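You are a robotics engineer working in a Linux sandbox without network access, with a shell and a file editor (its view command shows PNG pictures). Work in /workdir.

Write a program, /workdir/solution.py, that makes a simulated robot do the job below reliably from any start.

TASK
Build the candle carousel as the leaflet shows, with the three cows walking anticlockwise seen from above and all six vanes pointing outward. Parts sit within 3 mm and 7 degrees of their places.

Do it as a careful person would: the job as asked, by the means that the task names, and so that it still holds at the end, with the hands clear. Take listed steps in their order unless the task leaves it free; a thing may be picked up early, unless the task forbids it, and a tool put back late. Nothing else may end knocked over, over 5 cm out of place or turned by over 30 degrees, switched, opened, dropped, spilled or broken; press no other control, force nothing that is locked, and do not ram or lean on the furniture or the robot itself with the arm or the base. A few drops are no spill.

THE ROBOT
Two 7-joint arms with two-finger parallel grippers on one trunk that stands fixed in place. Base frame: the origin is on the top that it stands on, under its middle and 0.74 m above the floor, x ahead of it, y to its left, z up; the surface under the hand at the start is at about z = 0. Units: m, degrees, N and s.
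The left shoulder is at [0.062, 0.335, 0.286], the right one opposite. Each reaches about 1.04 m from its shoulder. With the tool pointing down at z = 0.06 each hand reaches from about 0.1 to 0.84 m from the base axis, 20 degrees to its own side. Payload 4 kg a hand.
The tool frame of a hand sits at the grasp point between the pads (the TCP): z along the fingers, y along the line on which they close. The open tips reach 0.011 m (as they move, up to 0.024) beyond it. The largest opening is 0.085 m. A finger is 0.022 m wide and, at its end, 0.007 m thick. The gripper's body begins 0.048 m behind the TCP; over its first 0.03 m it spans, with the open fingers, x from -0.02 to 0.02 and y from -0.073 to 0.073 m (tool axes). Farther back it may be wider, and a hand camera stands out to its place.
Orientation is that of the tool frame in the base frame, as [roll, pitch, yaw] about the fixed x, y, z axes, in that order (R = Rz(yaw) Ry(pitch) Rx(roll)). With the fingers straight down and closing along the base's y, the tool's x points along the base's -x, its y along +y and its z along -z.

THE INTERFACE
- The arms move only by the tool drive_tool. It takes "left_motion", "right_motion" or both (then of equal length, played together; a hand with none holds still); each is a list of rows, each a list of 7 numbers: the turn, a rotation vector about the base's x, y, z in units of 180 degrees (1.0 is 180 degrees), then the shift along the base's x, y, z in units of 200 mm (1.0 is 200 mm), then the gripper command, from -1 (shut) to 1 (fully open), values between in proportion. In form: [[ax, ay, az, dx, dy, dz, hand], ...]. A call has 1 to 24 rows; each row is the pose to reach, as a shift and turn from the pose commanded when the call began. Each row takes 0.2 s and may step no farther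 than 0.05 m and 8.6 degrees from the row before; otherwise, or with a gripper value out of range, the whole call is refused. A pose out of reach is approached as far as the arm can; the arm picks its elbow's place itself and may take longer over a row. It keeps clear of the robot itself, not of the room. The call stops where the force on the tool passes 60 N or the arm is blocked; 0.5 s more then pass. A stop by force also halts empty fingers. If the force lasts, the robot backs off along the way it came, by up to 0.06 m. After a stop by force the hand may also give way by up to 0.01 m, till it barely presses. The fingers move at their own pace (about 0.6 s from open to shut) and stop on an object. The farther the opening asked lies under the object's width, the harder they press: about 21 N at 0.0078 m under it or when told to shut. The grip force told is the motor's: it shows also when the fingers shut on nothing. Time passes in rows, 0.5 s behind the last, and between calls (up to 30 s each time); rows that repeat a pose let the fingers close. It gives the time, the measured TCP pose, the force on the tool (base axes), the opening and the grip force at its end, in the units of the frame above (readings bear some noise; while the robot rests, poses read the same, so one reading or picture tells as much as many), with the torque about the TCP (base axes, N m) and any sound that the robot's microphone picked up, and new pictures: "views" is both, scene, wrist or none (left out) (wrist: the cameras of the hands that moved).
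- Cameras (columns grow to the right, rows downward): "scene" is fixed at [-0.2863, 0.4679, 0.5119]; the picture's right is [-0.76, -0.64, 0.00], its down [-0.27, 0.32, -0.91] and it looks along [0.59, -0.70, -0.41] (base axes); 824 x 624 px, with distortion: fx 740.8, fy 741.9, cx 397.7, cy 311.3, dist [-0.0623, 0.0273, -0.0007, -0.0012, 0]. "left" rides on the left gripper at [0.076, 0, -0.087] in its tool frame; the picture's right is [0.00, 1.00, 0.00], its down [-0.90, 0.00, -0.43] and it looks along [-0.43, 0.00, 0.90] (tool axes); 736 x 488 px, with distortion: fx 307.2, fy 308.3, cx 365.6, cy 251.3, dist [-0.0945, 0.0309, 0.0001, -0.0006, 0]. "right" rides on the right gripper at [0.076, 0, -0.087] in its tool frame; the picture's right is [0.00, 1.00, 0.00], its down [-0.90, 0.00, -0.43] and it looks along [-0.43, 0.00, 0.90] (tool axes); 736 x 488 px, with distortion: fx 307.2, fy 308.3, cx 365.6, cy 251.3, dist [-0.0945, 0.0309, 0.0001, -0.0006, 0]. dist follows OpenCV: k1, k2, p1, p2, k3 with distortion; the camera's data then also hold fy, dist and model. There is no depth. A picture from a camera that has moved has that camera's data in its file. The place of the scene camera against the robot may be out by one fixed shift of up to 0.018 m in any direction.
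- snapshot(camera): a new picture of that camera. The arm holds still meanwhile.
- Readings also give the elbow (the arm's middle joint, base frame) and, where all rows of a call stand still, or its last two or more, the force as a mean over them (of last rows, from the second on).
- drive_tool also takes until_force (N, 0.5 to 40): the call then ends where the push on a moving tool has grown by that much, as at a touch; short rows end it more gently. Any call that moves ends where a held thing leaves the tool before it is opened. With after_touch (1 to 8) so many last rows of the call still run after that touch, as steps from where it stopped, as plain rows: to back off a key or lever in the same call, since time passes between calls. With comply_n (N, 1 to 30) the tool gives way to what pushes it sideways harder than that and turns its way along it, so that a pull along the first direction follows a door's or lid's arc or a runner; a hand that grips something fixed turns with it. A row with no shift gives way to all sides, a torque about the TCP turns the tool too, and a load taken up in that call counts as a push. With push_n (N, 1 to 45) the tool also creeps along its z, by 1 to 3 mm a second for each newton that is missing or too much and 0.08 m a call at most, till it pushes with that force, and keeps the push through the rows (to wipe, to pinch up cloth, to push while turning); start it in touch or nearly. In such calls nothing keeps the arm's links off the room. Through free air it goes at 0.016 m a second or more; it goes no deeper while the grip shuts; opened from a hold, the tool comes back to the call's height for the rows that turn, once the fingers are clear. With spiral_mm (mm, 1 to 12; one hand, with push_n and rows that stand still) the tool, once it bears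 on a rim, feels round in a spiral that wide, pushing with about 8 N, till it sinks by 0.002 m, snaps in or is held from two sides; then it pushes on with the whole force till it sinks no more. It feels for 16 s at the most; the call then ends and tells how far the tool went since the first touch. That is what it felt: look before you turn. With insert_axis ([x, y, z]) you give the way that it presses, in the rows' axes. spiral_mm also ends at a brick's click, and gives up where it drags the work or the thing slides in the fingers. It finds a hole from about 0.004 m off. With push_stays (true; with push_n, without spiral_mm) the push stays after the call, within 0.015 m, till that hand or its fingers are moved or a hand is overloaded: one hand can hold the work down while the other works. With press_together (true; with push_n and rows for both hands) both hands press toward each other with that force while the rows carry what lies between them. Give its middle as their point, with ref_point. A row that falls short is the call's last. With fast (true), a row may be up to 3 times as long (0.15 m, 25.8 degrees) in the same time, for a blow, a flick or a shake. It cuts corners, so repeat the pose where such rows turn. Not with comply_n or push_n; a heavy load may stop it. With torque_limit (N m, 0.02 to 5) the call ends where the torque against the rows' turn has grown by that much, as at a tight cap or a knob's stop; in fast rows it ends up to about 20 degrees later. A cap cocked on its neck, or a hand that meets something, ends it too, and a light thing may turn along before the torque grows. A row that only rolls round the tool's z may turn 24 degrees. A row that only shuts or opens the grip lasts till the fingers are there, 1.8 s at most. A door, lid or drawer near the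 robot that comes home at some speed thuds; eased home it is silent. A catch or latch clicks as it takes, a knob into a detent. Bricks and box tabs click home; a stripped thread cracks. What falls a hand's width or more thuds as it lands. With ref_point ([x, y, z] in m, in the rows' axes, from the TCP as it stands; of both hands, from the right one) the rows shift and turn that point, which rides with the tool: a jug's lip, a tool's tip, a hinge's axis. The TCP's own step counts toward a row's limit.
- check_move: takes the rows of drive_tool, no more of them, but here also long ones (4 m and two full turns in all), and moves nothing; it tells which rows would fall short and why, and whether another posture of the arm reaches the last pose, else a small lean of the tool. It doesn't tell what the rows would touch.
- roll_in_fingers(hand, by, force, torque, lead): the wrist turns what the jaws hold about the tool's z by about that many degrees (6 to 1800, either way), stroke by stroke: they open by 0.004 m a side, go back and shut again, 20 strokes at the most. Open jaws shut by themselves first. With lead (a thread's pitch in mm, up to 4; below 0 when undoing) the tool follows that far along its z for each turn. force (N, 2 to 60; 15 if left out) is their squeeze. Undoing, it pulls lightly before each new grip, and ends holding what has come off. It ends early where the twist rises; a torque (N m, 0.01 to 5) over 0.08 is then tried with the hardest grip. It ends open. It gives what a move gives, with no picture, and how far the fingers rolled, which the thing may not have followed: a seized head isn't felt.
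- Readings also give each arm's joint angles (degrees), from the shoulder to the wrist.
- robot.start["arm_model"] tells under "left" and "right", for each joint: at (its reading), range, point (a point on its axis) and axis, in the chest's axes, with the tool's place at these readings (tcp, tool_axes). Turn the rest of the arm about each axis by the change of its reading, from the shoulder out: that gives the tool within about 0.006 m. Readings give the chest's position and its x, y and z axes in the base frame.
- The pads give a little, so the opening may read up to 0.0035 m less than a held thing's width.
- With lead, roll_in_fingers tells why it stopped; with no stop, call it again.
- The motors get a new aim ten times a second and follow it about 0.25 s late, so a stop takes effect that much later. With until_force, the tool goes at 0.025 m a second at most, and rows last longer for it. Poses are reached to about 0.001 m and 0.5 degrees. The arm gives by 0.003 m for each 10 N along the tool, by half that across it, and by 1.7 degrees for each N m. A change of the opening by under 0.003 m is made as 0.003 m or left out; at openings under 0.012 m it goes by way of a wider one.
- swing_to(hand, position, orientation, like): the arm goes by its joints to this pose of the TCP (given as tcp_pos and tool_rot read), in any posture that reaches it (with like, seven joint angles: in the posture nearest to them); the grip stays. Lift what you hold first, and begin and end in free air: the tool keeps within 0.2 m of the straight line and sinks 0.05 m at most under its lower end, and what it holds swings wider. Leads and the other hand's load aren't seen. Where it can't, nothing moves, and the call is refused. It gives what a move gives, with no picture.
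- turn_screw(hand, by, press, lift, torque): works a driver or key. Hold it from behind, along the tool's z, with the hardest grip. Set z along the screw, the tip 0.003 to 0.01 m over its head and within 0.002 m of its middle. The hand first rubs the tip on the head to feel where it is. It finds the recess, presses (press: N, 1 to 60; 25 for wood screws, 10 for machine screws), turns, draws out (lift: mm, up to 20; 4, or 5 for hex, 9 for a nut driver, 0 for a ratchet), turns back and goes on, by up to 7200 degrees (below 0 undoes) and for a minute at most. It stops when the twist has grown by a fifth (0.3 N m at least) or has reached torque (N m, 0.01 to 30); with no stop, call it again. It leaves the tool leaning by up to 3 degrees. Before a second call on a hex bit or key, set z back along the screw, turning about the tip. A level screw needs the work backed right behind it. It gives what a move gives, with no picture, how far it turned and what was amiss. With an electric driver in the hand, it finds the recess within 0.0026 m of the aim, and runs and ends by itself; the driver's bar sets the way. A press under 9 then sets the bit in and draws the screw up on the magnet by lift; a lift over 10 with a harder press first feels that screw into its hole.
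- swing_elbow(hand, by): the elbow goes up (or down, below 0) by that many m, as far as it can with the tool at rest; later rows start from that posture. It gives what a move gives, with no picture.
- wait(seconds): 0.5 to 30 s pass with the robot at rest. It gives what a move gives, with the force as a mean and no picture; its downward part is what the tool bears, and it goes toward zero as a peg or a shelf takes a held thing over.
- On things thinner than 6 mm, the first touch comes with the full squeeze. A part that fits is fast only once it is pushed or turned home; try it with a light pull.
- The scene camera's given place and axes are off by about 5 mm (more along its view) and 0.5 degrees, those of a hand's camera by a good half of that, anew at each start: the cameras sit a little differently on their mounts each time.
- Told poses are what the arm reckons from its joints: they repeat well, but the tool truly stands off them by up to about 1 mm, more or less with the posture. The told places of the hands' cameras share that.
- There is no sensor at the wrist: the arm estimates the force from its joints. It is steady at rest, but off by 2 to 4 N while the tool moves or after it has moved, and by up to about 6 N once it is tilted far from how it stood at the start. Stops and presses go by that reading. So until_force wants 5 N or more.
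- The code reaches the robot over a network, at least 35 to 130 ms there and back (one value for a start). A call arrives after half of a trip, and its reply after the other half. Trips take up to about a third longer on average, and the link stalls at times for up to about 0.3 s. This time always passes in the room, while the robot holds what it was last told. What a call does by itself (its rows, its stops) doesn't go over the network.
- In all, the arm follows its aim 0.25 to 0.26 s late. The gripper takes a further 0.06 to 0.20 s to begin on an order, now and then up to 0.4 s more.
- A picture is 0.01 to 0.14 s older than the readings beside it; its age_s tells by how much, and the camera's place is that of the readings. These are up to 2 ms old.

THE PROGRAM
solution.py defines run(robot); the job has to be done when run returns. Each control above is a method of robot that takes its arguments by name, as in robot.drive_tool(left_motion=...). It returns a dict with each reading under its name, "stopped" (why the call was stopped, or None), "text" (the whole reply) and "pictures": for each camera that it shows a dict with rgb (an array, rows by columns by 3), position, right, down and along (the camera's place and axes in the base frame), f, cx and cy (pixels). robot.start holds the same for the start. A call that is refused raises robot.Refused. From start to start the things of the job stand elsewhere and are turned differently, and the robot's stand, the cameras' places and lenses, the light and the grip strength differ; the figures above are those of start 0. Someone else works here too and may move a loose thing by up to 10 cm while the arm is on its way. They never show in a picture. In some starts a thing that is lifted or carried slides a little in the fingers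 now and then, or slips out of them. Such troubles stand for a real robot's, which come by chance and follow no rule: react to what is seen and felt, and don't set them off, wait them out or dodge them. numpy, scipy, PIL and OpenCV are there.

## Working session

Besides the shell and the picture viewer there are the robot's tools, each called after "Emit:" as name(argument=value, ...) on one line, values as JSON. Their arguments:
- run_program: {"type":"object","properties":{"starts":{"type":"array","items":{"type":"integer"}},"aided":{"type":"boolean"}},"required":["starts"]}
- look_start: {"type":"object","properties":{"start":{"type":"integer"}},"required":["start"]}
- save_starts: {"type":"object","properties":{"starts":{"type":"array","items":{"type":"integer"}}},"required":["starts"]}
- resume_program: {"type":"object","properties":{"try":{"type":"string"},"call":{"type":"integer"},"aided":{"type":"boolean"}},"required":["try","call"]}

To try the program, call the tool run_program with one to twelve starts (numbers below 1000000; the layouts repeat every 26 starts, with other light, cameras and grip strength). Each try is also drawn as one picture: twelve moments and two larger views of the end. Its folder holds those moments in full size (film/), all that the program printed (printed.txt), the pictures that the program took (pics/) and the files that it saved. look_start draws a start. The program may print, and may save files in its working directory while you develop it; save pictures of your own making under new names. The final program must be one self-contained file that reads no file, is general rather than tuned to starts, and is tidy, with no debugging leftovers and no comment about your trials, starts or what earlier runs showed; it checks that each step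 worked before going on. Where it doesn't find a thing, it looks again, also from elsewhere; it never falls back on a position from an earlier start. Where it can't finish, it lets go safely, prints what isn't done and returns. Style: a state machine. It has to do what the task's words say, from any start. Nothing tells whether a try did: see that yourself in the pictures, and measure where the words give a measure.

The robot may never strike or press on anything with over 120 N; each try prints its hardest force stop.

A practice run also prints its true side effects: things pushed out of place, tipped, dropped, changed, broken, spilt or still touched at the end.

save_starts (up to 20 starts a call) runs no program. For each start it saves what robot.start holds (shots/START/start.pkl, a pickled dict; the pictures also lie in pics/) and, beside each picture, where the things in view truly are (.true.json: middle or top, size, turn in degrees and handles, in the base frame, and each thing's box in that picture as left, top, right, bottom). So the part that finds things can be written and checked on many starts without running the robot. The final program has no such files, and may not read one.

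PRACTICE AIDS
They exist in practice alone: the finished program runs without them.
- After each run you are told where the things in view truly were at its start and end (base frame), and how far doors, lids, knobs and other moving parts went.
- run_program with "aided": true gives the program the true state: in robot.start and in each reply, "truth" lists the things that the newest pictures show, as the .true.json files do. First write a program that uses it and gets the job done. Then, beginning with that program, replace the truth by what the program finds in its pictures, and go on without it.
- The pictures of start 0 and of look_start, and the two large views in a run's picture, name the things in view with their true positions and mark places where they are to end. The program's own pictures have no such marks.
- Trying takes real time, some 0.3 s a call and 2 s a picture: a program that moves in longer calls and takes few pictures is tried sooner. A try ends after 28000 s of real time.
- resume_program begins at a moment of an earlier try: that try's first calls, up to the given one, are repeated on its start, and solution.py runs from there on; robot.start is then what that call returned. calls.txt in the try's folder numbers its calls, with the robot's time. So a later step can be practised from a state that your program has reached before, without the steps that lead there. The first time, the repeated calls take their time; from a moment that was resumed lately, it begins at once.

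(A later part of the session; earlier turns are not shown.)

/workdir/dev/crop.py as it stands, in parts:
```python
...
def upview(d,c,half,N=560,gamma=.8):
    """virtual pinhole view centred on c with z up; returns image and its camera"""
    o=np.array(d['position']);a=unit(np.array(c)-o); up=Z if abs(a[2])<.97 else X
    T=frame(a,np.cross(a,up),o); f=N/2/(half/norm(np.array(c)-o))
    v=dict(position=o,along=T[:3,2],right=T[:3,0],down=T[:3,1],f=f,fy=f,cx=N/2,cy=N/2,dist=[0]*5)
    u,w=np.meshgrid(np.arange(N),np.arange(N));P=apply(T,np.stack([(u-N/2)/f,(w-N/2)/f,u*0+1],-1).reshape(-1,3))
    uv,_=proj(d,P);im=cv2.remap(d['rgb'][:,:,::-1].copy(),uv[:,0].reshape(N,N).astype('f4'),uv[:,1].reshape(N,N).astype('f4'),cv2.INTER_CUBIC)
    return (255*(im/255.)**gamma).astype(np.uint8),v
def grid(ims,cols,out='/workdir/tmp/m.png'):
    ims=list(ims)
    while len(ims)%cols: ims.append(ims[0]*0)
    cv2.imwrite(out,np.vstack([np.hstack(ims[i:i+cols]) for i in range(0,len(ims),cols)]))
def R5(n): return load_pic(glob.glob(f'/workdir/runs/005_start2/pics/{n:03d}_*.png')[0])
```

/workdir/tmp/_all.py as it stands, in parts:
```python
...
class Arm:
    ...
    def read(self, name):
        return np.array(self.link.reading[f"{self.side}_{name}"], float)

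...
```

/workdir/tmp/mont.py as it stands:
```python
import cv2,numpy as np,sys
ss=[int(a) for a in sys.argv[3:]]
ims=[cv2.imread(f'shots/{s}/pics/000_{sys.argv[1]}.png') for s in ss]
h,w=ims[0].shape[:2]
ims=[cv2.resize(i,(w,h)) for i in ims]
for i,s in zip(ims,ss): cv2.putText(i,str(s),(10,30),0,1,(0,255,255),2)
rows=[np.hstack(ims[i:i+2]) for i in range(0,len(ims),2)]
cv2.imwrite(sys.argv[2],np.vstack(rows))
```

```bash
cd /workdir; cat src/a_geometry.py src/b_solids.py
```

```text
import itertools
import math

import cv2
import numpy as np
from scipy import ndimage
from scipy.optimize import least_squares
from scipy.spatial import ConvexHull
from scipy.spatial.transform import Rotation

MM = 0.001
X, Y, Z = np.eye(3)


# ------------------------------------------------------------------ rigid motions

def unit(v):
    v = np.asarray(v, float)
    return v / np.maximum(np.linalg.norm(v, axis=-1, keepdims=True), 1e-12)


def norm(v):
    return np.linalg.norm(v, axis=-1)


def pose(rotation=None, position=(0, 0, 0)):
    out = np.eye(4)
    if rotation is not None:
        out[:3, :3] = rotation
    out[:3, 3] = position
    return out


def shift(position):
    return pose(None, position)


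def turn(axis, degrees):
    return pose(Rotation.from_rotvec(unit(axis) * math.radians(degrees)).as_matrix())


def twist(step):
    """The motion made of a rotation vector and a shift."""
    return pose(cv2.Rodrigues(np.array(step[:3], float))[0], step[3:6])


def about(point, motion):
    """The motion carried out about a point instead of the origin."""
    return shift(point) @ motion @ shift(-np.asarray(point))


def frame(z, x, position=(0, 0, 0)):
    """The pose with this z axis and an x axis as near to the given one as can be."""
    z = unit(z)
    x = unit(x - z * np.dot(x, z))
    return pose(np.stack([x, np.cross(z, x), z], 1), position)


def inverse(t):
    return pose(t[:3, :3].T, -t[:3, :3].T @ t[:3, 3])


def apply(t, points):
    return np.asarray(points) @ t[:3, :3].T + t[:3, 3]


def rotation_vector(t):
    return Rotation.from_matrix(t[..., :3, :3]).as_rotvec()


def angle_between(a, b):
    return math.degrees(math.acos(np.clip(np.dot(unit(a), unit(b)), -1, 1)))


def difference(a, b):
    """Distance and angle in degrees between two poses."""
    return norm(a[:3, 3] - b[:3, 3]), math.degrees(norm(rotation_vector(a @ inverse(b))))


def between(a, b, share):
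    step = rotation_vector(b @ inverse(a)) * share
    return pose(cv2.Rodrigues(step)[0] @ a[:3, :3], a[:3, 3] + share * (b[:3, 3] - a[:3, 3]))


def heading(direction):
    return math.degrees(math.atan2(direction[1], direction[0]))


def level(degrees):
    return np.array([math.cos(math.radians(degrees)), math.sin(math.radians(degrees)), 0.0])


def upright(position, degrees=0.0):
    return shift(position) @ turn(Z, degrees)


def align(a, b):
    """The smallest turn that takes direction a to direction b."""
    axis = np.cross(unit(a), unit(b))
    if norm(axis) < 1e-9:
        return np.eye(4) if np.dot(a, b) > 0 else turn(np.cross(a, [0.3, 0.5, 0.8]), 180)
    return turn(axis, angle_between(a, b))


def wrapped(angle, period=360.0):
    return (angle + period / 2) % period - period / 2


# ------------------------------------------------------------------ solids and clearances

class Solids:
    """A set of rounded boxes; it can stand for spheres and capsules too."""

    def __init__(self, poses=(), halves=(), radii=()):
        self.poses = np.reshape(poses, (-1, 4, 4))
        self.halves = np.reshape(halves, (-1, 3))
        self.radii = np.reshape(radii, -1)

    def __add__(self, other):
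        return join([self, other])

    def __len__(self):
        return len(self.radii)

    def at(self, t):
        return Solids(t @ self.poses, self.halves, self.radii)

    def grown(self, margin):
        return Solids(self.poses, self.halves, self.radii + margin)

    def only(self, chosen):
        return Solids(self.poses[chosen], self.halves[chosen], self.radii[chosen])


def join(sets):
    sets = list(sets) or [Solids()]
    return Solids(*(np.concatenate([getattr(s, name) for s in sets]) for name in ("poses", "halves", "radii")))


def block(low, high, radius=0.0):
    low, high = np.array(low, float), np.array(high, float)
    return Solids(shift((low + high) / 2), np.abs(high - low) / 2, radius)


def rod(a, b, radius, across=(0.0, 0.0)):
    """A capsule from a to b; with across, a bar of these half widths, the first along x."""
    a, b = np.array(a, float), np.array(b, float)
    side = X if abs(unit(b - a)[0]) < 0.9 else Y
    return Solids(frame(b - a, side, (a + b) / 2), (*across, norm(b - a) / 2), radius)


def disc(apothem, low, high, sides=12, phase=0.0):
    half = apothem * math.tan(math.pi / sides)
    slab = block((-apothem, -half, low), (apothem, half, high))
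    return join(slab.at(turn(Z, phase + 360 * k / sides)) for k in range(sides // 2))


def pair_gaps(pose_a, half_a, pose_b, half_b):
    """The widest separation of two boxes over their likely separating axes, pair by pair."""
    r = pose_a[:, :3, :3].transpose(0, 2, 1) @ pose_b[:, :3, :3]
    d = np.einsum("nji,nj->ni", pose_a[:, :3, :3], pose_b[:, :3, 3] - pose_a[:, :3, 3])
    on_b = d
    for _ in range(3):
        on_a = np.clip(on_b, -half_a, half_a)
        on_b = d + np.einsum("nij,nj->ni", r, np.clip(np.einsum("nji,nj->ni", r, on_a - d), -half_b, half_b))
    sides = r.transpose(0, 2, 1)
    crossed = np.cross(np.eye(3)[None, :, None], sides[:, None]).reshape(-1, 9, 3)
    axes = np.concatenate([np.broadcast_to(np.eye(3), sides.shape), sides, crossed, (on_b - on_a)[:, None]], 1)
    length = norm(axes)
    gaps = np.abs(axes @ d[..., None]) - np.abs(axes) @ half_a[..., None] - np.abs(axes @ r) @ half_b[..., None]
    return np.where(length > 1e-6, gaps[..., 0] / np.maximum(length, 1e-6), -1.0).max(1)


def gaps_of(poses, solids, world, cap):
    """For n placings of all the solids (n, solids, 4, 4), the least gap to the world, up to cap."""
    least = np.full(len(poses), float(cap))
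    if not len(world) or not len(poses):
        return least
    size = (np.abs(poses[..., :3, :3]) @ solids.halves[..., None])[..., 0] + solids.radii[:, None] + cap
    world_size = (np.abs(world.poses[:, :3, :3]) @ world.halves[..., None])[..., 0] + world.radii[:, None]
    low, high = poses[..., :3, 3] - size, poses[..., :3, 3] + size
    world_low, world_high = world.poses[:, :3, 3] - world_size, world.poses[:, :3, 3] + world_size
    g, w = np.nonzero(((low.min(0)[:, None] < world_high) & (high.max(0)[:, None] > world_low)).all(2))
    n, k = np.nonzero(((low[:, g] < world_high[w]) & (high[:, g] > world_low[w])).all(2))
    for i in range(0, len(n), 20000):
        a, b, c = n[i:i + 20000], g[k[i:i + 20000]], w[k[i:i + 20000]]
        gaps = pair_gaps(poses[a, b], solids.halves[b], world.poses[c], world.halves[c])
        np.minimum.at(least, a, gaps - solids.radii[b] - world.radii[c])
    return least


def clearance(solids, places, world, cap=0.02):
    """The least gap between the world and the solids at each of these places, up to cap."""
    places = np.reshape(places, (-1, 4, 4))
    return gaps_of(places[:, None] @ solids.poses, solids, world, cap)


OPEN = 0.085
CAMERA = shift((0.076, 0, -0.087)) @ turn(Y, -25.55) @ turn(Z, 90)


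def tip_reach(opening):
    """How far the finger tips stand beyond the TCP; they swing on links as they open."""
    return math.sqrt(0.0575 ** 2 - (opening / 2 - 0.0057) ** 2) - 0.033


def pad_solids(opening):
    h, tip = opening / 2, tip_reach(opening)
    pad = block((-0.011, h, tip - 0.0375), (0.011, h + 0.0075, tip))
    return pad + pad.at(turn(Z, 180))


def finger_solids(opening):
    h, tip = opening / 2, tip_reach(opening)
    crank = (0, 0.055 + 0.17 * h, -0.064 - 0.55 * h)
    finger = join([block((-0.0195, h + 0.001, tip - 0.058), (0.0195, h + 0.016, tip - 0.0375)),
                   rod((0, h + 0.009, tip - 0.042), (0, h + 0.026, tip - 0.051), 0.006, (0.009, 0.001)),
                   rod((0, h + 0.026, tip - 0.051), crank, 0.007, (0.012, 0.001)),
                   rod((0, 0.013, -0.078), (0, h + 0.008, tip - 0.048), 0.006, (0.014, 0.0)),
                   rod((0, 0.03, -0.084), crank, 0.008, (0.008, 0.001))])
    return pad_solids(opening) + finger + finger.at(turn(Z, 180))


PALM = join([rod((0, 0, -0.108), (0, 0, -0.27), 0.043),
             block((-0.02, -0.036, -0.1), (0.02, 0.036, -0.066), 0.003),
             block((-0.047, -0.018, -0.124), (-0.03, 0.018, -0.082), 0.002),
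             block((-0.013, -0.013, -0.027), (0.013, 0.013, 0.0), 0.002).at(CAMERA),
             rod((0.03, 0, -0.124), (0.075, 0, -0.102), 0.008),
             block((0.03, -0.036, -0.158), (0.062, 0.036, -0.152), 0.011)])


def hand_solids(opening):
    return finger_solids(opening) + PALM


TABLE = block((-1, -2, -0.2), (2, 2, 0))
TRUNK = join([disc(0.052, 0, 0.085, 8), block((-0.125, -0.027, 0.08), (0.078, 0.027, 0.118)),
              rod((0, 0, 0.1), (-0.2, 0, 0.72), 0.028), rod((-0.2, 0, 0.72), (-0.1, 0, 0.86), 0.08)])
```

```bash
cd /workdir; cat src/d_kinematics.py src/e_arm.py; cat dev/lib.py dev/crop.py
```

```text
# ------------------------------------------------------------------ kinematics

def spin(axis, angles):
    """Rotation matrices about one axis for many angles."""
    k = np.cross(np.eye(3), axis)
    a = np.asarray(angles)[..., None, None]
    return np.eye(3) + np.sin(a) * k + (1 - np.cos(a)) * (k @ k)


class Kinematics:
    """One arm, with joint angles in radians and poses in the base frame."""

    def __init__(self, model, chest):
        self.limits = np.radians(model["range"])
        self.points = apply(chest, model["point"])
        self.axes = unit(np.array(model["axis"]) @ chest[:3, :3].T)
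        self.tool = chest @ frame(model["tool_axes"][2], np.array(model["tool_axes"][0]), model["tcp"])
        links, tools = self.forward(-np.radians(model["at"])[None])
        self.points = np.array([apply(t, p) for t, p in zip(links[0], self.points)])
        self.axes = np.array([t[:3, :3] @ a for t, a in zip(links[0], self.axes)])
        self.tool = tools[0]
        self.shoulder = self.points[1]
        self.upper = norm(self.points[3] - self.points[1])
        self.fore = norm(self.points[5] - self.points[3])
        self.hand = norm(self.tool[:3, 3] - self.points[5])
        self.senses = np.sign(self.axes.sum(1))

    def forward(self, q):
        """How each link has moved from the stretched-up posture, and the tool's pose."""
        steps = np.zeros((len(q), 7, 4, 4))
        steps[..., 3, 3] = 1
        for j in range(7):
            r = spin(self.axes[j], q[:, j])
            steps[:, j, :3, :3] = r
            steps[:, j, :3, 3] = self.points[j] - r @ self.points[j]
            if j:
                steps[:, j] = steps[:, j - 1] @ steps[:, j]
        return steps, steps[:, 6] @ self.tool

    def tool_at(self, q):
        return self.forward(np.asarray(q)[None])[1][0]

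    def room(self, q):
        """How far the joints are from their limits at the least."""
        return np.minimum(q - self.limits[:, 0], self.limits[:, 1] - q).min(-1)

    def guesses(self, target, swivels):
        """Closed-form postures that leave out the small sideways offsets of the links."""
        reach = target[:3, 3] - self.hand * target[:3, 2] - self.shoulder
        d = norm(reach)
        bend = (d * d - self.upper ** 2 - self.fore ** 2) / (2 * self.upper * self.fore)
        if abs(bend) >= 1:
            return np.zeros((0, 7))
        u = reach / d
        v = unit(Z - u * u[2])
        along = (d * d + self.upper ** 2 - self.fore ** 2) / (2 * d)
        a = np.radians(swivels)[:, None]
        elbow = along * u + math.sqrt(self.upper ** 2 - along ** 2) * (np.cos(a) * v + np.sin(a) * np.cross(u, v))
        q = np.zeros((len(elbow), 7))
        q[:, 0] = np.arctan2(elbow[:, 1], elbow[:, 0])
        q[:, 1] = np.arccos(np.clip(elbow[:, 2] / self.upper, -1, 1))
        r = spin(Z, q[:, 0]) @ spin(Y, q[:, 1])
        fore = np.einsum("nji,nj->ni", r, reach - elbow)
        q[:, 2] = np.arctan2(fore[:, 1], fore[:, 0])
        q[:, 3] = math.acos(bend)
        r = r @ spin(Z, q[:, 2]) @ spin(Y, q[:, 3])
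        wrist = r.transpose(0, 2, 1) @ target[:3, :3] @ self.tool[:3, :3].T
        q[:, 4] = np.arctan2(wrist[:, 1, 2], wrist[:, 0, 2])
        q[:, 5] = np.arccos(np.clip(wrist[:, 2, 2], -1, 1))
        q[:, 6] = np.arctan2(wrist[:, 2, 1], -wrist[:, 2, 0])
        q = np.vstack([q, q * [1, -1, 1, 1, 1, 1, 1] + [np.pi, 0, np.pi, 0, 0, 0, 0]])
        q = np.vstack([q, q * [1, 1, 1, 1, 1, -1, 1] + [0, 0, 0, 0, np.pi, 0, np.pi]])
        return wrapped(q * self.senses, 2 * np.pi)

    def solve(self, target, q, rounds=4):
        """Bring each posture to the target by least joint motion; also tells which got there."""
        q = np.array(q, float)
        for k in range(rounds + 1):
            links, tools = self.forward(q)
            miss = np.hstack([0.3 * rotation_vector(target[..., :3, :3] @ tools[:, :3, :3].transpose(0, 2, 1)),
                              target[..., :3, 3] - tools[:, :3, 3]])
            if k == rounds or np.abs(miss).max() < 2e-5:
                break
            axes = np.einsum("njab,jb->nja", links[..., :3, :3], self.axes)
            points = np.einsum("njab,jb->nja", links[..., :3, :3], self.points) + links[..., :3, 3]
            jacobian = np.concatenate([0.3 * axes, np.cross(axes, tools[:, None, :3, 3] - points)], 2)
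            gram = jacobian.transpose(0, 2, 1) @ jacobian + 1e-5 * np.eye(6)
            q += np.clip((jacobian @ np.linalg.solve(gram, miss[..., None]))[..., 0], -0.4, 0.4)
        return q, norm(miss) < 5e-4


# ------------------------------------------------------------------ one arm

class Trouble(Exception):
    """A step did not go as planned."""


SWIVELS = np.arange(-75, 76, 15)
JOINT_COST = np.array([1.0, 1.0, 0.7, 0.7, 0.4, 0.5, 0.25])


class Arm:
    """Postures, routes and moves of one arm, kept clear of the solids it is given."""

    def __init__(self, link, side):
        self.link, self.side = link, side
        start = link.reading
        chest = pose(np.array(start["chest axes"]).T, start["chest position"])
        self.kin = Kinematics(start["arm_model"][side], chest)
        p, axes = self.kin.points, self.kin.axes
        self.column = rod(p[0] * [1, 1, 0], p[1], 0.055) + rod(p[1] - 0.01 * Z, p[1], 0.075)
        self.limbs = join([rod(p[1] + 0.05 * Z, p[3], 0.056),
                           rod(p[3] - 0.028 * axes[3], p[3] + 0.028 * axes[3], 0.056),
                           rod(p[3], p[5], 0.049),
                           rod(p[5] - 0.025 * axes[5], p[5] + 0.025 * axes[5], 0.046),
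                           rod(p[5], p[5] + 0.07 * Z, 0.052)])
        self.limb_links = [1, 2, 3, 4, 5]
        self.aim = self.tool
        self.opening = OPEN
        self.load = Solids()
        self.random = np.random.default_rng(0)

    def read(self, name):
        return np.array(self.link.reading[f"{self.side}_{name}"], float)

    @property
    def tool(self):
        return pose(Rotation.from_euler("xyz", self.read("tool_rot"), degrees=True).as_matrix(), self.read("tcp_pos"))

    @property
    def joints(self):
        return np.radians(self.read("joint angles"))

    @property
    def width(self):
        return float(self.read("gripper_width"))

    def hand(self):
        return hand_solids(max(self.width, self.opening)) + self.load

    def solids(self, q=None, hand=None):
        """The whole arm in a posture, as an obstacle for the other one."""
        links, tools = self.kin.forward((self.joints if q is None else q)[None])
        limbs = Solids(links[0, self.limb_links] @ self.limbs.poses, self.limbs.halves, self.limbs.radii)
        return self.column + limbs + (self.hand() if hand is None else hand).at(tools[0])

    def limb_gaps(self, q, world, cap=0.05):
        """Clearance of the links from the world, and of the hand from its own shoulder."""
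        links, tools = self.kin.forward(q)
        gaps = gaps_of(links[:, self.limb_links] @ self.limbs.poses, self.limbs, world, cap)
        gaps = np.minimum(gaps, clearance(PALM, tools, self.column, cap))
        upper_arm = np.linalg.inv(links[:, 1]) @ tools
        return np.minimum(gaps, clearance(PALM, upper_arm, self.limbs.only([0]), cap))

    def postures(self, target, world, near=None):
        """Postures that reach a pose with the links clear, and their costs, the best first."""
        q = self.kin.guesses(target, SWIVELS)
        q = q[self.kin.room(q) > 0.08]
        if len(q):
            q, reached = self.kin.solve(target, q, 3)
            q = q[reached & (self.kin.room(q) > 0.12)]
        if not len(q):
            return q, np.zeros(0)
        gaps = self.limb_gaps(q, world)
        elbow = self.kin.shoulder[2] + self.kin.upper * np.cos(q[:, 1])
        cost = (0.25 * np.abs(q - (self.joints if near is None else near)) @ JOINT_COST
                + 30 * (0.05 - gaps) + 4 * np.maximum(0.45 - self.kin.room(q), 0)
                + 4 * np.maximum(0.58 - elbow, 0) + 3 * np.maximum(0.35 - np.abs(q[:, 5]), 0)
                + 3 * np.maximum(0.4 - q[:, 3], 0) + 0.6 * (q[:, 1] < 0))
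        order = [i for i in np.argsort(cost) if gaps[i] > 0.015]
        return q[order], cost[order]

    def follow(self, q, targets, world):
        """The posture after straight moves through these poses, or None if a limit or solid is in the way."""
        here, trace = self.kin.tool_at(q), [q]
        for target in targets:
            distance, angle = difference(here, target)
            count = math.ceil(max(distance / 0.04, angle / 12, 1e-3))
            for k in range(1, count + 1):
                q, reached = self.kin.solve(between(here, target, k / count), q[None], 3)
                q = q[0]
                if not reached[0] or self.kin.room(q) < 0.07:
                    return None
                trace.append(q)
            here = target
        return q if self.limb_gaps(np.array(trace), world).min() > 0.012 else None

    def gaps_along(self, q, world, hand):
        tools = self.kin.forward(q)[1]
        return np.minimum(self.limb_gaps(q, world, 0.03), clearance(hand, tools, world + self.column, 0.03))

    def route(self, goal, world):
        """Postures to pass on a free way to the goal posture, or None."""
        start, hand = self.joints, self.hand()
        ends = np.array([start, goal])
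        end_gaps = self.gaps_along(ends, world, hand)

        def free(a, b):
            q = np.linspace(a, b, int(np.abs(b - a).max() / 0.035) + 2)
            away = np.abs(q[:, None] - ends).max(2)
            wanted = np.minimum(0.025, (np.minimum(end_gaps, 0.02) - 0.004 + 0.05 * away).min(1))
            return all((self.gaps_along(q[k::4], world, hand) > wanted[k::4]).all() for k in (2, 0, 1, 3) if k < len(q))

        if free(start, goal):
            return [goal]
        trees = [[(start, None)], [(goal, None)]]
        for tree in trees:
            root = tree[0][0]
            for rise in (0.06, 0.12, 0.2):
                q, reached = self.kin.solve(shift(rise * Z) @ self.kin.tool_at(root), root[None], 6)
                if reached[0] and self.kin.room(q[0]) > 0.05 and free(tree[-1][0], q[0]):
                    tree.append((q[0], tree[-1]))
        for attempt in range(500):
            grow, other = trees[attempt % 2], trees[1 - attempt % 2]
            if attempt > 1:
                wish = start + self.random.random() * (goal - start) + self.random.normal(0, 0.7, 7)
                wish = np.clip(wish, *(self.kin.limits + [0.1, -0.1]).T)
                node = min(grow, key=lambda n: np.abs(n[0] - wish) @ JOINT_COST)
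                step = node[0] + (wish - node[0]) * min(1, 0.7 / np.abs(wish - node[0]).max())
                if not free(node[0], step):
                    continue
                grow.append((step, node))
            meeting = min(other[-1:] if attempt < 2 else other, key=lambda n: np.abs(n[0] - grow[-1][0]) @ JOINT_COST)
            if free(grow[-1][0], meeting[0]):
                path = self.branch(grow[-1])[::-1] + self.branch(meeting)
                return self.shortened(path[::-1] if attempt % 2 else path, free)
        return None

    @staticmethod
    def branch(node):
        return [node[0]] + (Arm.branch(node[1]) if node[1] else [])

    @staticmethod
    def shortened(path, free):
        kept, i = [], 0
        while i < len(path) - 1:
            i = next(j for j in range(len(path) - 1, i, -1) if j == i + 1 or free(path[i], path[j]))
            kept.append(path[i])
        return kept

    def swing(self, q):
        """Go straight in joint space, in as many pieces as keep the tool near a straight line."""
        tools = self.kin.forward(np.linspace(self.joints, q, 9))[1][:, :3, 3]
        if (norm(tools - np.linspace(tools[0], tools[-1], 9)).max() > 0.12
                or tools[:, 2].min() < min(tools[0, 2], tools[-1, 2]) - 0.03):
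            self.swing((self.joints + q) / 2)
            return self.swing(q)
        target = self.kin.tool_at(q)
        self.link.call("swing_to", hand=self.side, position=target[:3, 3].tolist(), like=np.degrees(q).tolist(),
                       orientation=Rotation.from_matrix(target[:3, :3]).as_euler("xyz", degrees=True).tolist())
        self.aim = target
        if self.link.reading["stopped"] or difference(self.tool, target)[0] > 0.01:
            self.aim = self.tool
            raise Trouble(f"the {self.side} arm was stopped on its way")

    def travel(self, goal, world):
        path = self.route(goal, world)
        if path is None:
            raise Trouble(f"the {self.side} arm has no free way")
        for q in path:
            self.swing(q)

    def drive(self, targets, **options):
        """One call that passes these poses, one to a row; tells why it stopped, if it did."""
        grip = 2 * self.opening / OPEN - 1
        rows = [[*(rotation_vector(t @ inverse(self.aim)) / np.pi).tolist(),
                 *((t[:3, 3] - self.aim[:3, 3]) / 0.2).tolist(), grip] for t in targets]
        stopped = self.link.call("drive_tool", **{self.side + "_motion": rows}, **options)["stopped"]
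        self.aim = targets[-1]
        if stopped or difference(self.tool, self.aim)[0] > 0.004:
            self.aim = self.tool
        return stopped

    def slide(self, target, pace=0.025, **options):
        """Move the tool straight to a pose, so many metres to a row."""
        start = self.aim
        distance, angle = difference(start, target)
        count = math.ceil(max(distance / pace, angle / 6, 1e-3))
        rows = [between(start, target, k / count) for k in range(1, count + 1)]
        for i in range(0, count, 24):
            stopped = self.drive(rows[i:i + 24], **options)
            if stopped:
                return stopped
        return None

    def set_fingers(self, opening):
        self.opening = float(np.clip(opening, 0, OPEN))
        self.drive([self.aim] * 2)


class Link:
    """The robot's interface, with the newest readings kept."""

    def __init__(self, robot):
        self.robot, self.reading = robot, dict(robot.start)

    def call(self, name, **arguments):
        try:
            reply = getattr(self.robot, name)(**arguments)
        except self.robot.Refused as refusal:
            raise Trouble(f"{name} was refused: {refusal}") from None
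        self.reading.update(reply)
        return reply
import glob,json,pickle,sys,time,os
_src=''.join(open(f).read() for f in sorted(glob.glob('/workdir/src/*.py')))
open('/workdir/tmp/_all.py','w').write(_src)
exec(compile(_src,'/workdir/tmp/_all.py','exec'))
np.set_printoptions(precision=4,suppress=True,linewidth=200)
def load_start(s): return pickle.load(open(f'/workdir/shots/{s%26}/start.pkl','rb'))
def load_pic(path):
    d=json.load(open(path[:-4]+'.json')); d['rgb']=cv2.imread(path)[:,:,::-1].copy(); return d
def pic_pose(d): return frame(d['along'],np.array(d['right']),d['position'])
def proj(d,pts):
    c=apply(inverse(pic_pose(d)),pts); x,y=c[:,0]/c[:,2],c[:,1]/c[:,2]; r=x*x+y*y; k=d['dist']
    g=1+k[0]*r+k[1]*r*r
    return np.stack([d['f']*(x*g+2*k[2]*x*y+k[3]*(r+2*x*x))+d['cx'],d['fy']*(y*g+k[2]*(r+2*y*y)+2*k[3]*x*y)+d['cy']],1),c[:,2]
def ray(d,uv):
    K=np.array([[d['f'],0,d['cx']],[0,d['fy'],d['cy']],[0,0,1]]); n=cv2.undistortPoints(np.array([[uv]],float),K,np.array(d['dist'],float))[0,0]
    T=pic_pose(d); return T[:3,3],unit(T[:3,:3]@[n[0],n[1],1])
def triang(obs):
    A=np.zeros((3,3));b=np.zeros(3)
    for d,uv in obs:
        o,r=ray(d,uv); M=np.eye(3)-np.outer(r,r); A+=M; b+=M@o
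    return np.linalg.solve(A,b)
def onplane(d,uv,z=0):
    o,r=ray(d,uv); return o+r*(z-o[2])/r[2]
def survey_pics(s):
    return [load_pic(f) for f in sorted(glob.glob(f'/workdir/runs/00[678]_start{s}/pics/*.png')) if '000_' not in f]
def survey_files(s):
    return [f for f in sorted(glob.glob(f'/workdir/runs/00[678]_start{s}/pics/*.png')) if '000_' not in f]
def truth(s):
    return json.load(open(f'/workdir/shots/{s%26}/pics/000_scene.true.json'))['things']
exec(open('/workdir/dev/lib.py').read())
def upview(d,c,half,N=560,gamma=.8):
    """virtual pinhole view centred on c with z up; returns image and its camera"""
    o=np.array(d['position']);a=unit(np.array(c)-o); up=Z if abs(a[2])<.97 else X
    T=frame(a,np.cross(a,up),o); f=N/2/(half/norm(np.array(c)-o))
    v=dict(position=o,along=T[:3,2],right=T[:3,0],down=T[:3,1],f=f,fy=f,cx=N/2,cy=N/2,dist=[0]*5)
    u,w=np.meshgrid(np.arange(N),np.arange(N));P=apply(T,np.stack([(u-N/2)/f,(w-N/2)/f,u*0+1],-1).reshape(-1,3))
    uv,_=proj(d,P);im=cv2.remap(d['rgb'][:,:,::-1].copy(),uv[:,0].reshape(N,N).astype('f4'),uv[:,1].reshape(N,N).astype('f4'),cv2.INTER_CUBIC)
    return (255*(im/255.)**gamma).astype(np.uint8),v
def grid(ims,cols,out='/workdir/tmp/m.png'):
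    ims=list(ims)
    while len(ims)%cols: ims.append(ims[0]*0)
    cv2.imwrite(out,np.vstack([np.hstack(ims[i:i+cols]) for i in range(0,len(ims),cols)]))
def R5(n): return load_pic(glob.glob(f'/workdir/runs/005_start2/pics/{n:03d}_*.png')[0])
```

```bash
cd /workdir; cat dev/x_survey.py dev/x_close.py dev/fake.py dev/build.py dev/mont.py; python3 -c "
import json
d=json.load(open('shots/2/pics/000_scene.true.json'))
print({k:v for k,v in d.items() if k!='things'})
for t in d['things']: print(t)
"
```

```text
import time
np.set_printoptions(precision=3,suppress=True,linewidth=200)
SURVEY={'right':[(.30,-.31,15,15),(.28,-.12,-15,15),(.33,-.20,-90,25),(.21,-.18,-90,20),(.28,-.08,180,24),(.30,-.28,180,24)],
        'left':[(.31,.20,15,15),(.30,.0,10,15),(.33,.04,90,20),(.20,.06,90,20),(.29,.18,180,24),(.30,.03,180,25)]}
PARK={'left':(-25,-5,0,95,0,90),'right':(4,-18,0,80,0,100)}
def run(robot):
    link=Link(robot); arms={s:Arm(link,s) for s in('left','right')}
    W=join([TABLE,TRUNK,block((-1,-1,0),(1,-.445,2)),block((.68,-1,0),(1,1,2)),block((.0,-1,0),(.6,1,.18)),
       block((0,-1,0),(.1,1,.33)).at(shift((.45,0,0))@turn(Y,35))])
    def world(h): return W+arms['left' if h=='right' else 'right'].solids().grown(.02)
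    def go(h,q):
        a=arms[h];t=link.reading['clock'];q0=a.joints;a.travel(q,world(h));log.append((round(np.degrees(np.abs(q-q0).max())),round(link.reading['clock']-t,1)))
    def park(h): go(h,np.r_[np.radians(PARK[h]),np.clip(arms[h].joints[6],-2.8,2.8)])
    t=time.time();log=[]
    park('right')
    for h in('left','right'):
        todo=[shift((x,y,.35))@frame(-Z,-level(yaw))@turn(Y,-lean)@turn(Z,90)@inverse(CAMERA) for x,y,yaw,lean in SURVEY[h]]
        while todo:
            o=[arms[h].postures(T,world(h)) for T in todo]
            c=[(x[1][0]+.3*np.abs(x[0][0]-arms[h].joints).max()) if len(x[0]) else 99 for x in o];i=int(np.argmin(c))
            if c[i]==99: print('no posture',h,todo[i][:3,3]);break
            go(h,o[i][0][0]);todo.pop(i)
            link.call('snapshot',camera=h)
        if h=='left': park(h)
    print('real',round(time.time()-t),log)
import time
np.set_printoptions(precision=3,suppress=True,linewidth=200)
def run(robot):
    link=Link(robot); arms={s:Arm(link,s) for s in('left','right')}
    tr=robot.start['truth']
    base=[t for t in tr if 'base' in t['name']][0]['centre']
    W=[TABLE,TRUNK,block((-1,-1,0),(1,-.44,2)),block((.70,-1,0),(1,1,2)),block((.15,.3,0),(.5,.9,.12)),
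       block((0,-1,0),(.1,1,.34)).at(shift((.49,0,0))@turn(Y,35)),block((0,-.45,0),(.5,.3,.03))]
    for t in tr:
        c=np.array(t['centre']);s=np.array(t['size'])/2
        W.append(block(-s,s).at(upright(c,t['yaw'])))
    W=join(W)
    def world(h): return W+arms['left' if h=='right' else 'right'].solids().grown(.02)
    for h,p in(('left',(.3,.4,.35)),('right',(.35,-.3,.35))):
        best=None
        for yaw in range(0,360,45):
            q,c=arms[h].postures(frame(-Z,level(yaw),p),world(h))
            if len(q) and(best is None or c[0]<best[0]):best=(c[0],q[0])
        arms[h].park=best[1]
    arms['left'].travel(arms['left'].park,world('left'))
    def look(h,target,az,el,dist,tag):
        a=arms[h];w=world(h);along=-(level(az)*math.cos(math.radians(el))+Z*math.sin(math.radians(el)))
        for d in (dist,dist+.02,dist+.04,dist+.07):
            opts=[]
            for roll in range(0,360,30):
                T=frame(along,level(az+90),np.array(target)-along*d)@turn(Z,roll)@turn(X,-8)@inverse(CAMERA)
                if clearance(a.hand(),T,w)[0]<.012: continue
                q,c=a.postures(T,w)
                if len(q):opts.append((c[0],q[0]))
            if opts:break
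        if not opts: print('no view',tag,az,el);return
        q=min(opts,key=lambda o:o[0])[1];t=time.time()
        try: a.travel(q,w)
        except Trouble as e: print(tag,az,el,e);return
        t1=time.time();a.drive([a.aim]);o=link.call('snapshot',camera=h)
        print(tag,az,el,round(d,2),'dq',np.degrees(a.joints-q).round(1),'err',(1000*(a.tool[:3,3]-a.aim[:3,3])).round(1),round(t1-t,1),link.reading['clock'])
    for tag,p,d in(('cow',(.246,-.184,.02),.16),('base',(.298,-.084,.018),.19),('hub',(.177,.02,.015),.16),('vane161',(.187,-.076,.01),.16),('pillar',(.412,-.253,.1),.17),('candle',(.274,-.343,.05),.16)):
        for az,el in((0,88),(20,40),(110,35),(200,35),(290,45)): look('right',p,az,el,d,tag)
    arms['right'].travel(arms['right'].park,world('right'))
    for tag,p,d in(('vane75',(.137,.09,.01),.16),('vane0',(.42,.06,.03),.16),('bar',(.331,.1,.01),.17),('platter',(.32,.219,.03),.2)):
        for az,el in((0,88),(0,45),(90,35),(180,35),(270,35)): look('left',p,az,el,d,tag)
    for az in(120,180,240): look('left',(.32,.219,.08),az,20,.2,'spindle')
# kinematic stand-in for the robot, to catch errors before a try
class FakeRobot:
    class Refused(Exception): pass
    def __init__(s,n):
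        s.start=load_start(n); s.start['truth']=json.load(open(f'/workdir/shots/{n%26}/pics/000_scene.true.json'))['things']
        s.K={h:Kinematics(s.start['arm_model'][h],shift(s.start['chest position'])) for h in('left','right')}
        s.q={h:np.radians(s.start[h+'_joint angles']) for h in s.K}; s.n=0; s.w={h:.085 for h in s.K}
    def reply(s):
        o={'stopped':None,'text':'','clock':0,'pictures':{}}; s.n+=1
        for h in s.K:
            T=s.K[h].tool_at(s.q[h]); o[h+'_tcp_pos']=T[:3,3]; o[h+'_tool_rot']=Rotation.from_matrix(T[:3,:3]).as_euler('xyz',degrees=True); o[h+'_joint angles']=np.degrees(s.q[h]); o[h+'_gripper_width']=s.w[h]
        return o
    def swing_to(s,hand,position,orientation,like): s.q[hand]=np.radians(like); return s.reply()
    def drive_tool(s,**k):
        for h in s.K:
            if h+'_motion' in k:
                T0=s.K[h].tool_at(s.q[h])
                for r in k[h+'_motion']:
                    T=pose(Rotation.from_rotvec(np.array(r[:3])*np.pi).as_matrix()@T0[:3,:3],T0[:3,3]+.2*np.array(r[3:6])); s.q[h]=s.K[h].solve(T,s.q[h][None])[0][0]; s.w[h]=(r[6]+1)*.0425
        return s.reply()
    def snapshot(s,camera):
        o=s.reply(); d=dict(s.start['pictures'][camera])
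        if camera!='scene':
            T=s.K[camera].tool_at(s.q[camera])@CAMERA; d.update(position=T[:3,3],right=T[:3,0],down=T[:3,1],along=T[:3,2])
        o['pictures']={camera:d}; return o
import glob,sys
src=''.join(open(f).read() for f in sorted(glob.glob('/workdir/src/*.py')))
for f in sys.argv[1:]: src+='\n\n'+open(f).read()
open('/workdir/solution.py','w').write(src); compile(src,'solution.py','exec')
import cv2,numpy as np,sys
# mont.py out cols scale rot files...
out,cols,sc,rot=sys.argv[1],int(sys.argv[2]),float(sys.argv[3]),int(sys.argv[4])
ims=[]
for f in sys.argv[5:]:
    i=cv2.imread(f)
    if rot: i=cv2.rotate(i,cv2.ROTATE_180)
    i=cv2.resize(i,None,fx=sc,fy=sc,interpolation=cv2.INTER_CUBIC if sc>1 else cv2.INTER_AREA)
    if ims: i=cv2.resize(i,ims[0].shape[1::-1])
    cv2.putText(i,f.split('/')[-1][:-4],(5,18),0,0.6,(0,255,255),1); ims.append(i)
while len(ims)%cols: ims.append(ims[0]*0)
cv2.imwrite(out,np.vstack([np.hstack(ims[i:i+cols]) for i in range(0,len(ims),cols)]))
{'time_s': 0.0}
{'name': 'carousel base', 'centre': [0.298, -0.084, 0.009], 'size': [0.166, 0.166, 0.018], 'yaw': -90.0, 'tilt': 0, 'foot_top_z': [0.0, 0.018], 'box': [389, 249, 524, 381]}
{'name': 'carousel platter', 'centre': [0.32, 0.219, 0.079], 'size': [0.099, 0.099, 0.158], 'yaw': -78.0, 'tilt': 0, 'foot_top_z': [0.0, 0.158], 'box': [177, 284, 257, 362]}
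{'name': 'wooden cow', 'centre': [0.112, -0.01, 0.02], 'size': [0.044, 0.014, 0.04], 'yaw': -64.0, 'tilt': 0, 'foot_top_z': [0.0, 0.04], 'box': [399, 451, 436, 482]}
{'name': 'wooden cow', 'centre': [0.246, -0.184, 0.02], 'size': [0.044, 0.014, 0.04], 'yaw': 108.0, 'tilt': 0, 'foot_top_z': [0.0, 0.04], 'box': [525, 329, 560, 353]}
{'name': 'wooden cow', 'centre': [0.139, -0.078, 0.02], 'size': [0.044, 0.014, 0.04], 'yaw': 38.0, 'tilt': 0, 'foot_top_z': [0.0, 0.04], 'box': [454, 421, 487, 455]}
{'name': 'carousel pillar', 'centre': [0.412, -0.253, 0.082], 'size': [0.018, 0.018, 0.137], 'yaw': -77.0, 'tilt': 0, 'foot_top_z': [0.013, 0.15], 'box': [566, 167, 601, 219]}
{'name': 'carousel candle', 'centre': [0.274, -0.343, 0.045], 'size': [0.014, 0.014, 0.066], 'yaw': -91.0, 'tilt': 0, 'foot_top_z': [0.012, 0.078], 'box': [655, 289, 680, 312]}
{'name': 'carousel pillar', 'centre': [0.425, -0.308, 0.082], 'size': [0.018, 0.018, 0.137], 'yaw': -77.0, 'tilt': 0, 'foot_top_z': [0.013, 0.15], 'box': [605, 153, 644, 207]}
{'name': 'carousel candle', 'centre': [0.334, -0.344, 0.045], 'size': [0.014, 0.014, 0.066], 'yaw': -91.0, 'tilt': 0, 'foot_top_z': [0.012, 0.078], 'box': [646, 243, 670, 267]}
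{'name': 'carousel crossbar', 'centre': [0.331, 0.111, 0.006], 'size': [0.164, 0.024, 0.012], 'yaw': -91.0, 'tilt': 0, 'foot_top_z': [0.0, 0.012], 'box': [252, 292, 366, 322]}
{'name': 'carousel hub', 'centre': [0.177, 0.02, 0.013], 'size': [0.054, 0.062, 0.025], 'yaw': -90.0, 'tilt': 0, 'foot_top_z': [0.0, 0.025], 'box': [363, 391, 410, 444]}
{'name': 'carousel vane', 'centre': [0.137, 0.09, 0.01], 'size': [0.077, 0.033, 0.029], 'yaw': -49.0, 'tilt': 75, 'foot_top_z': [-0.013, 0.033], 'box': [307, 427, 355, 488]}
{'name': 'carousel vane', 'centre': [0.42, 0.06, 0.029], 'size': [0.077, 0.033, 0.029], 'yaw': -22.0, 'tilt': 0, 'foot_top_z': [0.015, 0.044], 'box': [321, 200, 353, 262]}
{'name': 'carousel vane', 'centre': [0.472, 0.202, 0.01], 'size': [0.077, 0.033, 0.029], 'yaw': -84.0, 'tilt': 75, 'foot_top_z': [-0.013, 0.033], 'box': [196, 199, 253, 231]}
{'name': 'carousel vane', 'centre': [0.187, -0.076, 0.009], 'size': [0.077, 0.033, 0.029], 'yaw': -95.0, 'tilt': 161, 'foot_top_z': [-0.01, 0.028], 'box': [431, 388, 493, 417]}
{'name': 'carousel vane', 'centre': [0.113, -0.137, 0.01], 'size': [0.077, 0.033, 0.029], 'yaw': 144.0, 'tilt': 75, 'foot_top_z': [-0.013, 0.033], 'box': [505, 423, 539, 488]}
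```

View /workdir/start0/pics/000_scene.png

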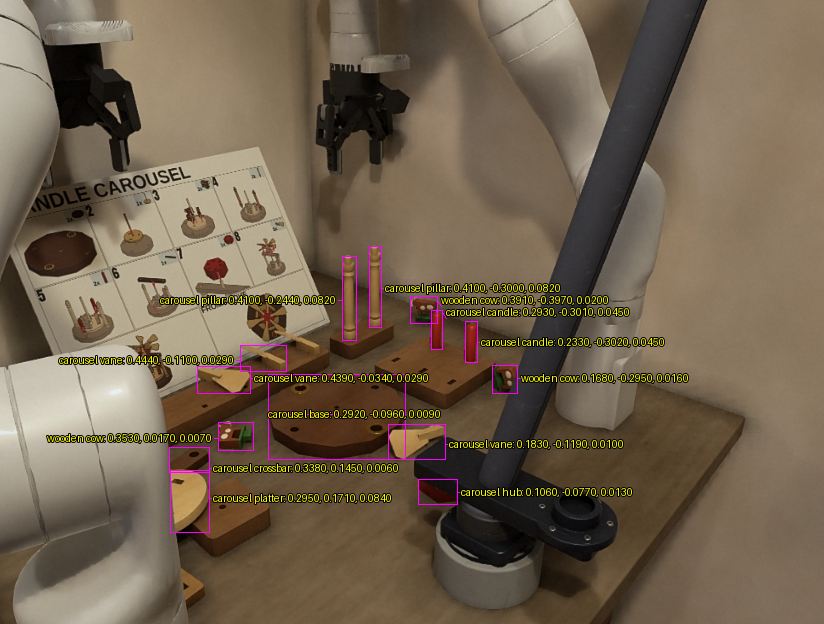

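```bash
cd /workdir; cat > tmp/a.py <<'E'
exec(open('/workdir/dev/crop.py').read())
ims=[upview(R5(n),(.246,-.184,.02),.034,N=480,gamma=.7)[0] for n in (8,13,17,22)]
ims+=[upview(R5(n),(.177,.02,.013),.045,N=480,gamma=.7)[0] for n in (45,50,55)]
grid(ims,4)
E
python3 tmp/a.py; ls runs/005_start2/pics | grep png | tr '\n' ' '
```

```text
000_left.png 000_right.png 000_scene.png 008_right.png 013_right.png 017_right.png 022_right.png 028_right.png 032_right.png 035_right.png 040_right.png 045_right.png 050_right.png 055_right.png 060_right.png 065_right.png 070_right.png 075_right.png 079_right.png 084_right.png 089_right.png 096_right.png 101_right.png 106_right.png 114_left.png 119_left.png 123_left.png 128_left.png 132_left.png 137_left.png 142_left.png 146_left.png 150_left.png 156_left.png 162_left.png 166_left.png 171_left.png 175_left.png 179_left.png 185_left.png 191_left.png 197_left.png 208_left.png 
```

View /workdir/tmp/m.png

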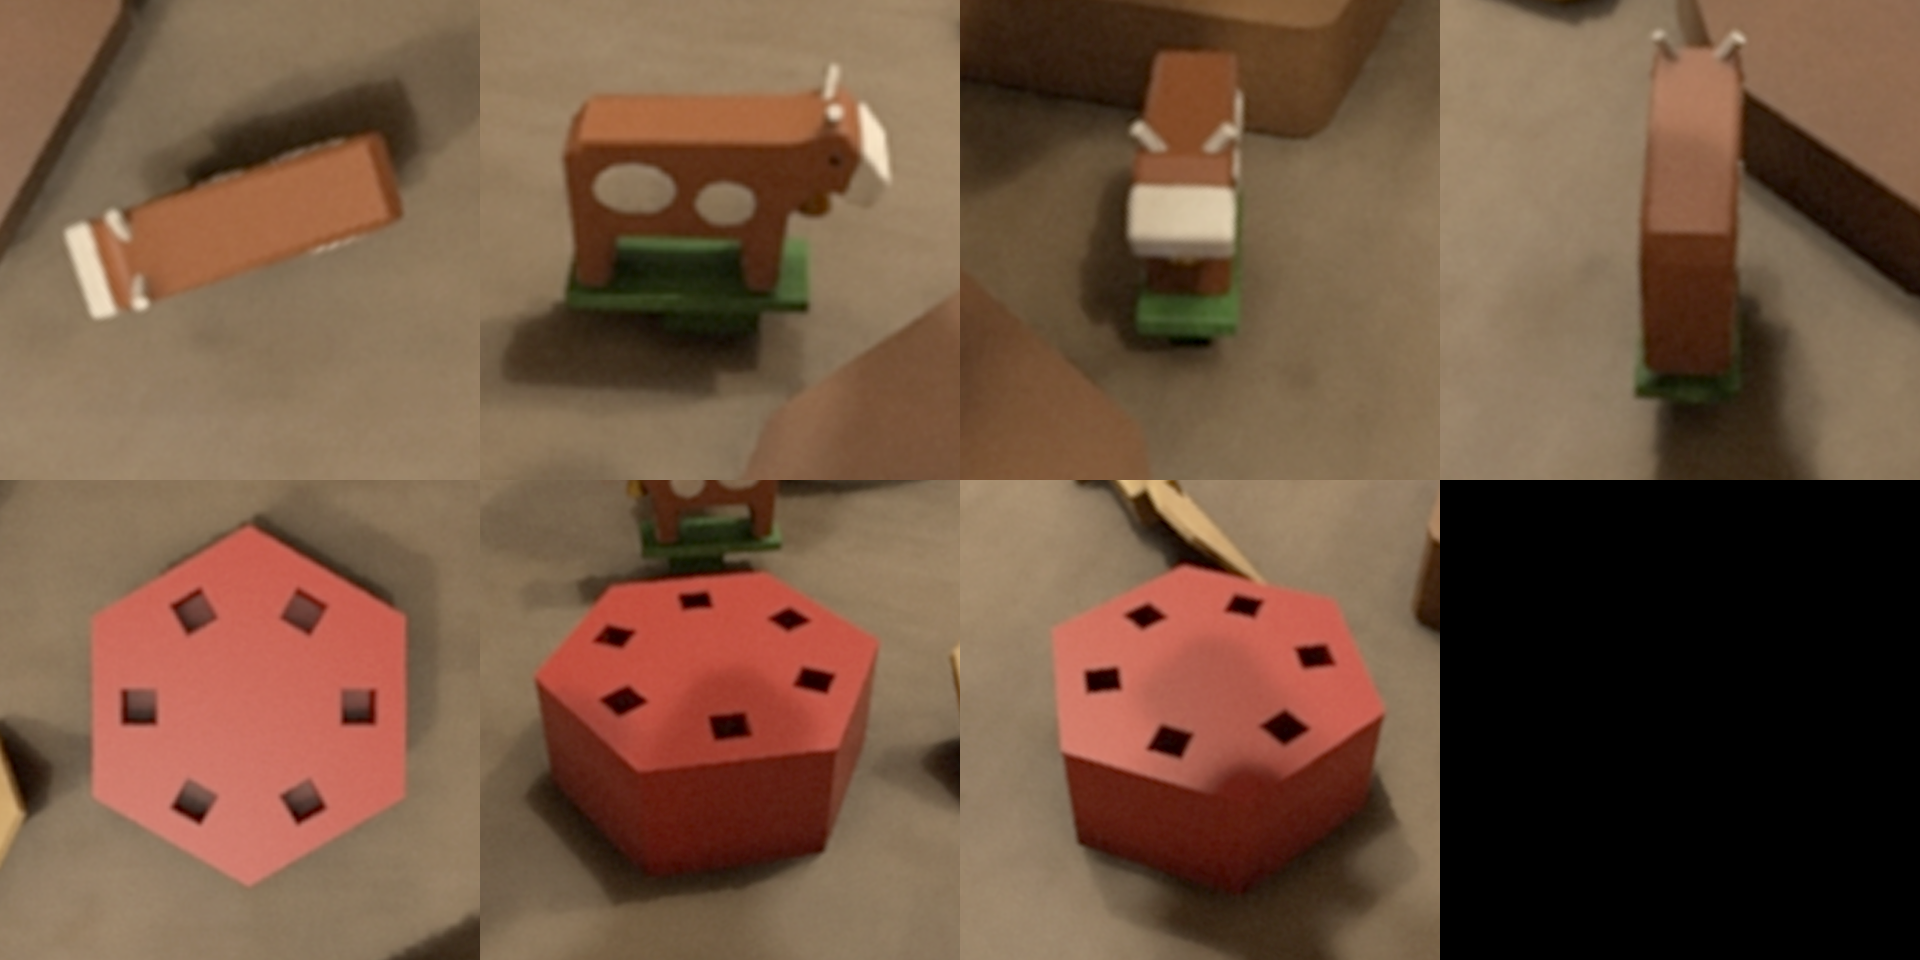

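```bash
cd /workdir; cat > tmp/a.py <<'E'
exec(open('/workdir/dev/crop.py').read())
ims=[upview(R5(n),(.187,-.076,.009),.048,N=480,gamma=.8)[0] for n in (60,65,70,75)]
ims+=[upview(R5(n),(.137,.09,.01),.048,N=480,gamma=.8)[0] for n in (114,119,123)]
ims+=[upview(R5(n),(.42,.06,.029),.048,N=480,gamma=.8)[0] for n in (128,132,137,142,146)]
grid(ims,4)
ims=[upview(R5(n),(.298,-.084,.012),.1,N=640,gamma=.6)[0] for n in (28,32)]
ims+=[upview(R5(n),(.32,.219,.03),.065,N=640,gamma=.8)[0] for n in (171,179)]
ims+=[upview(R5(n),(.32,.219,.09),.09,N=640,gamma=.8)[0] for n in (197,208)]
grid(ims,3,'/workdir/tmp/m2.png')
E
python3 tmp/a.py
```

```text
(no output)
```

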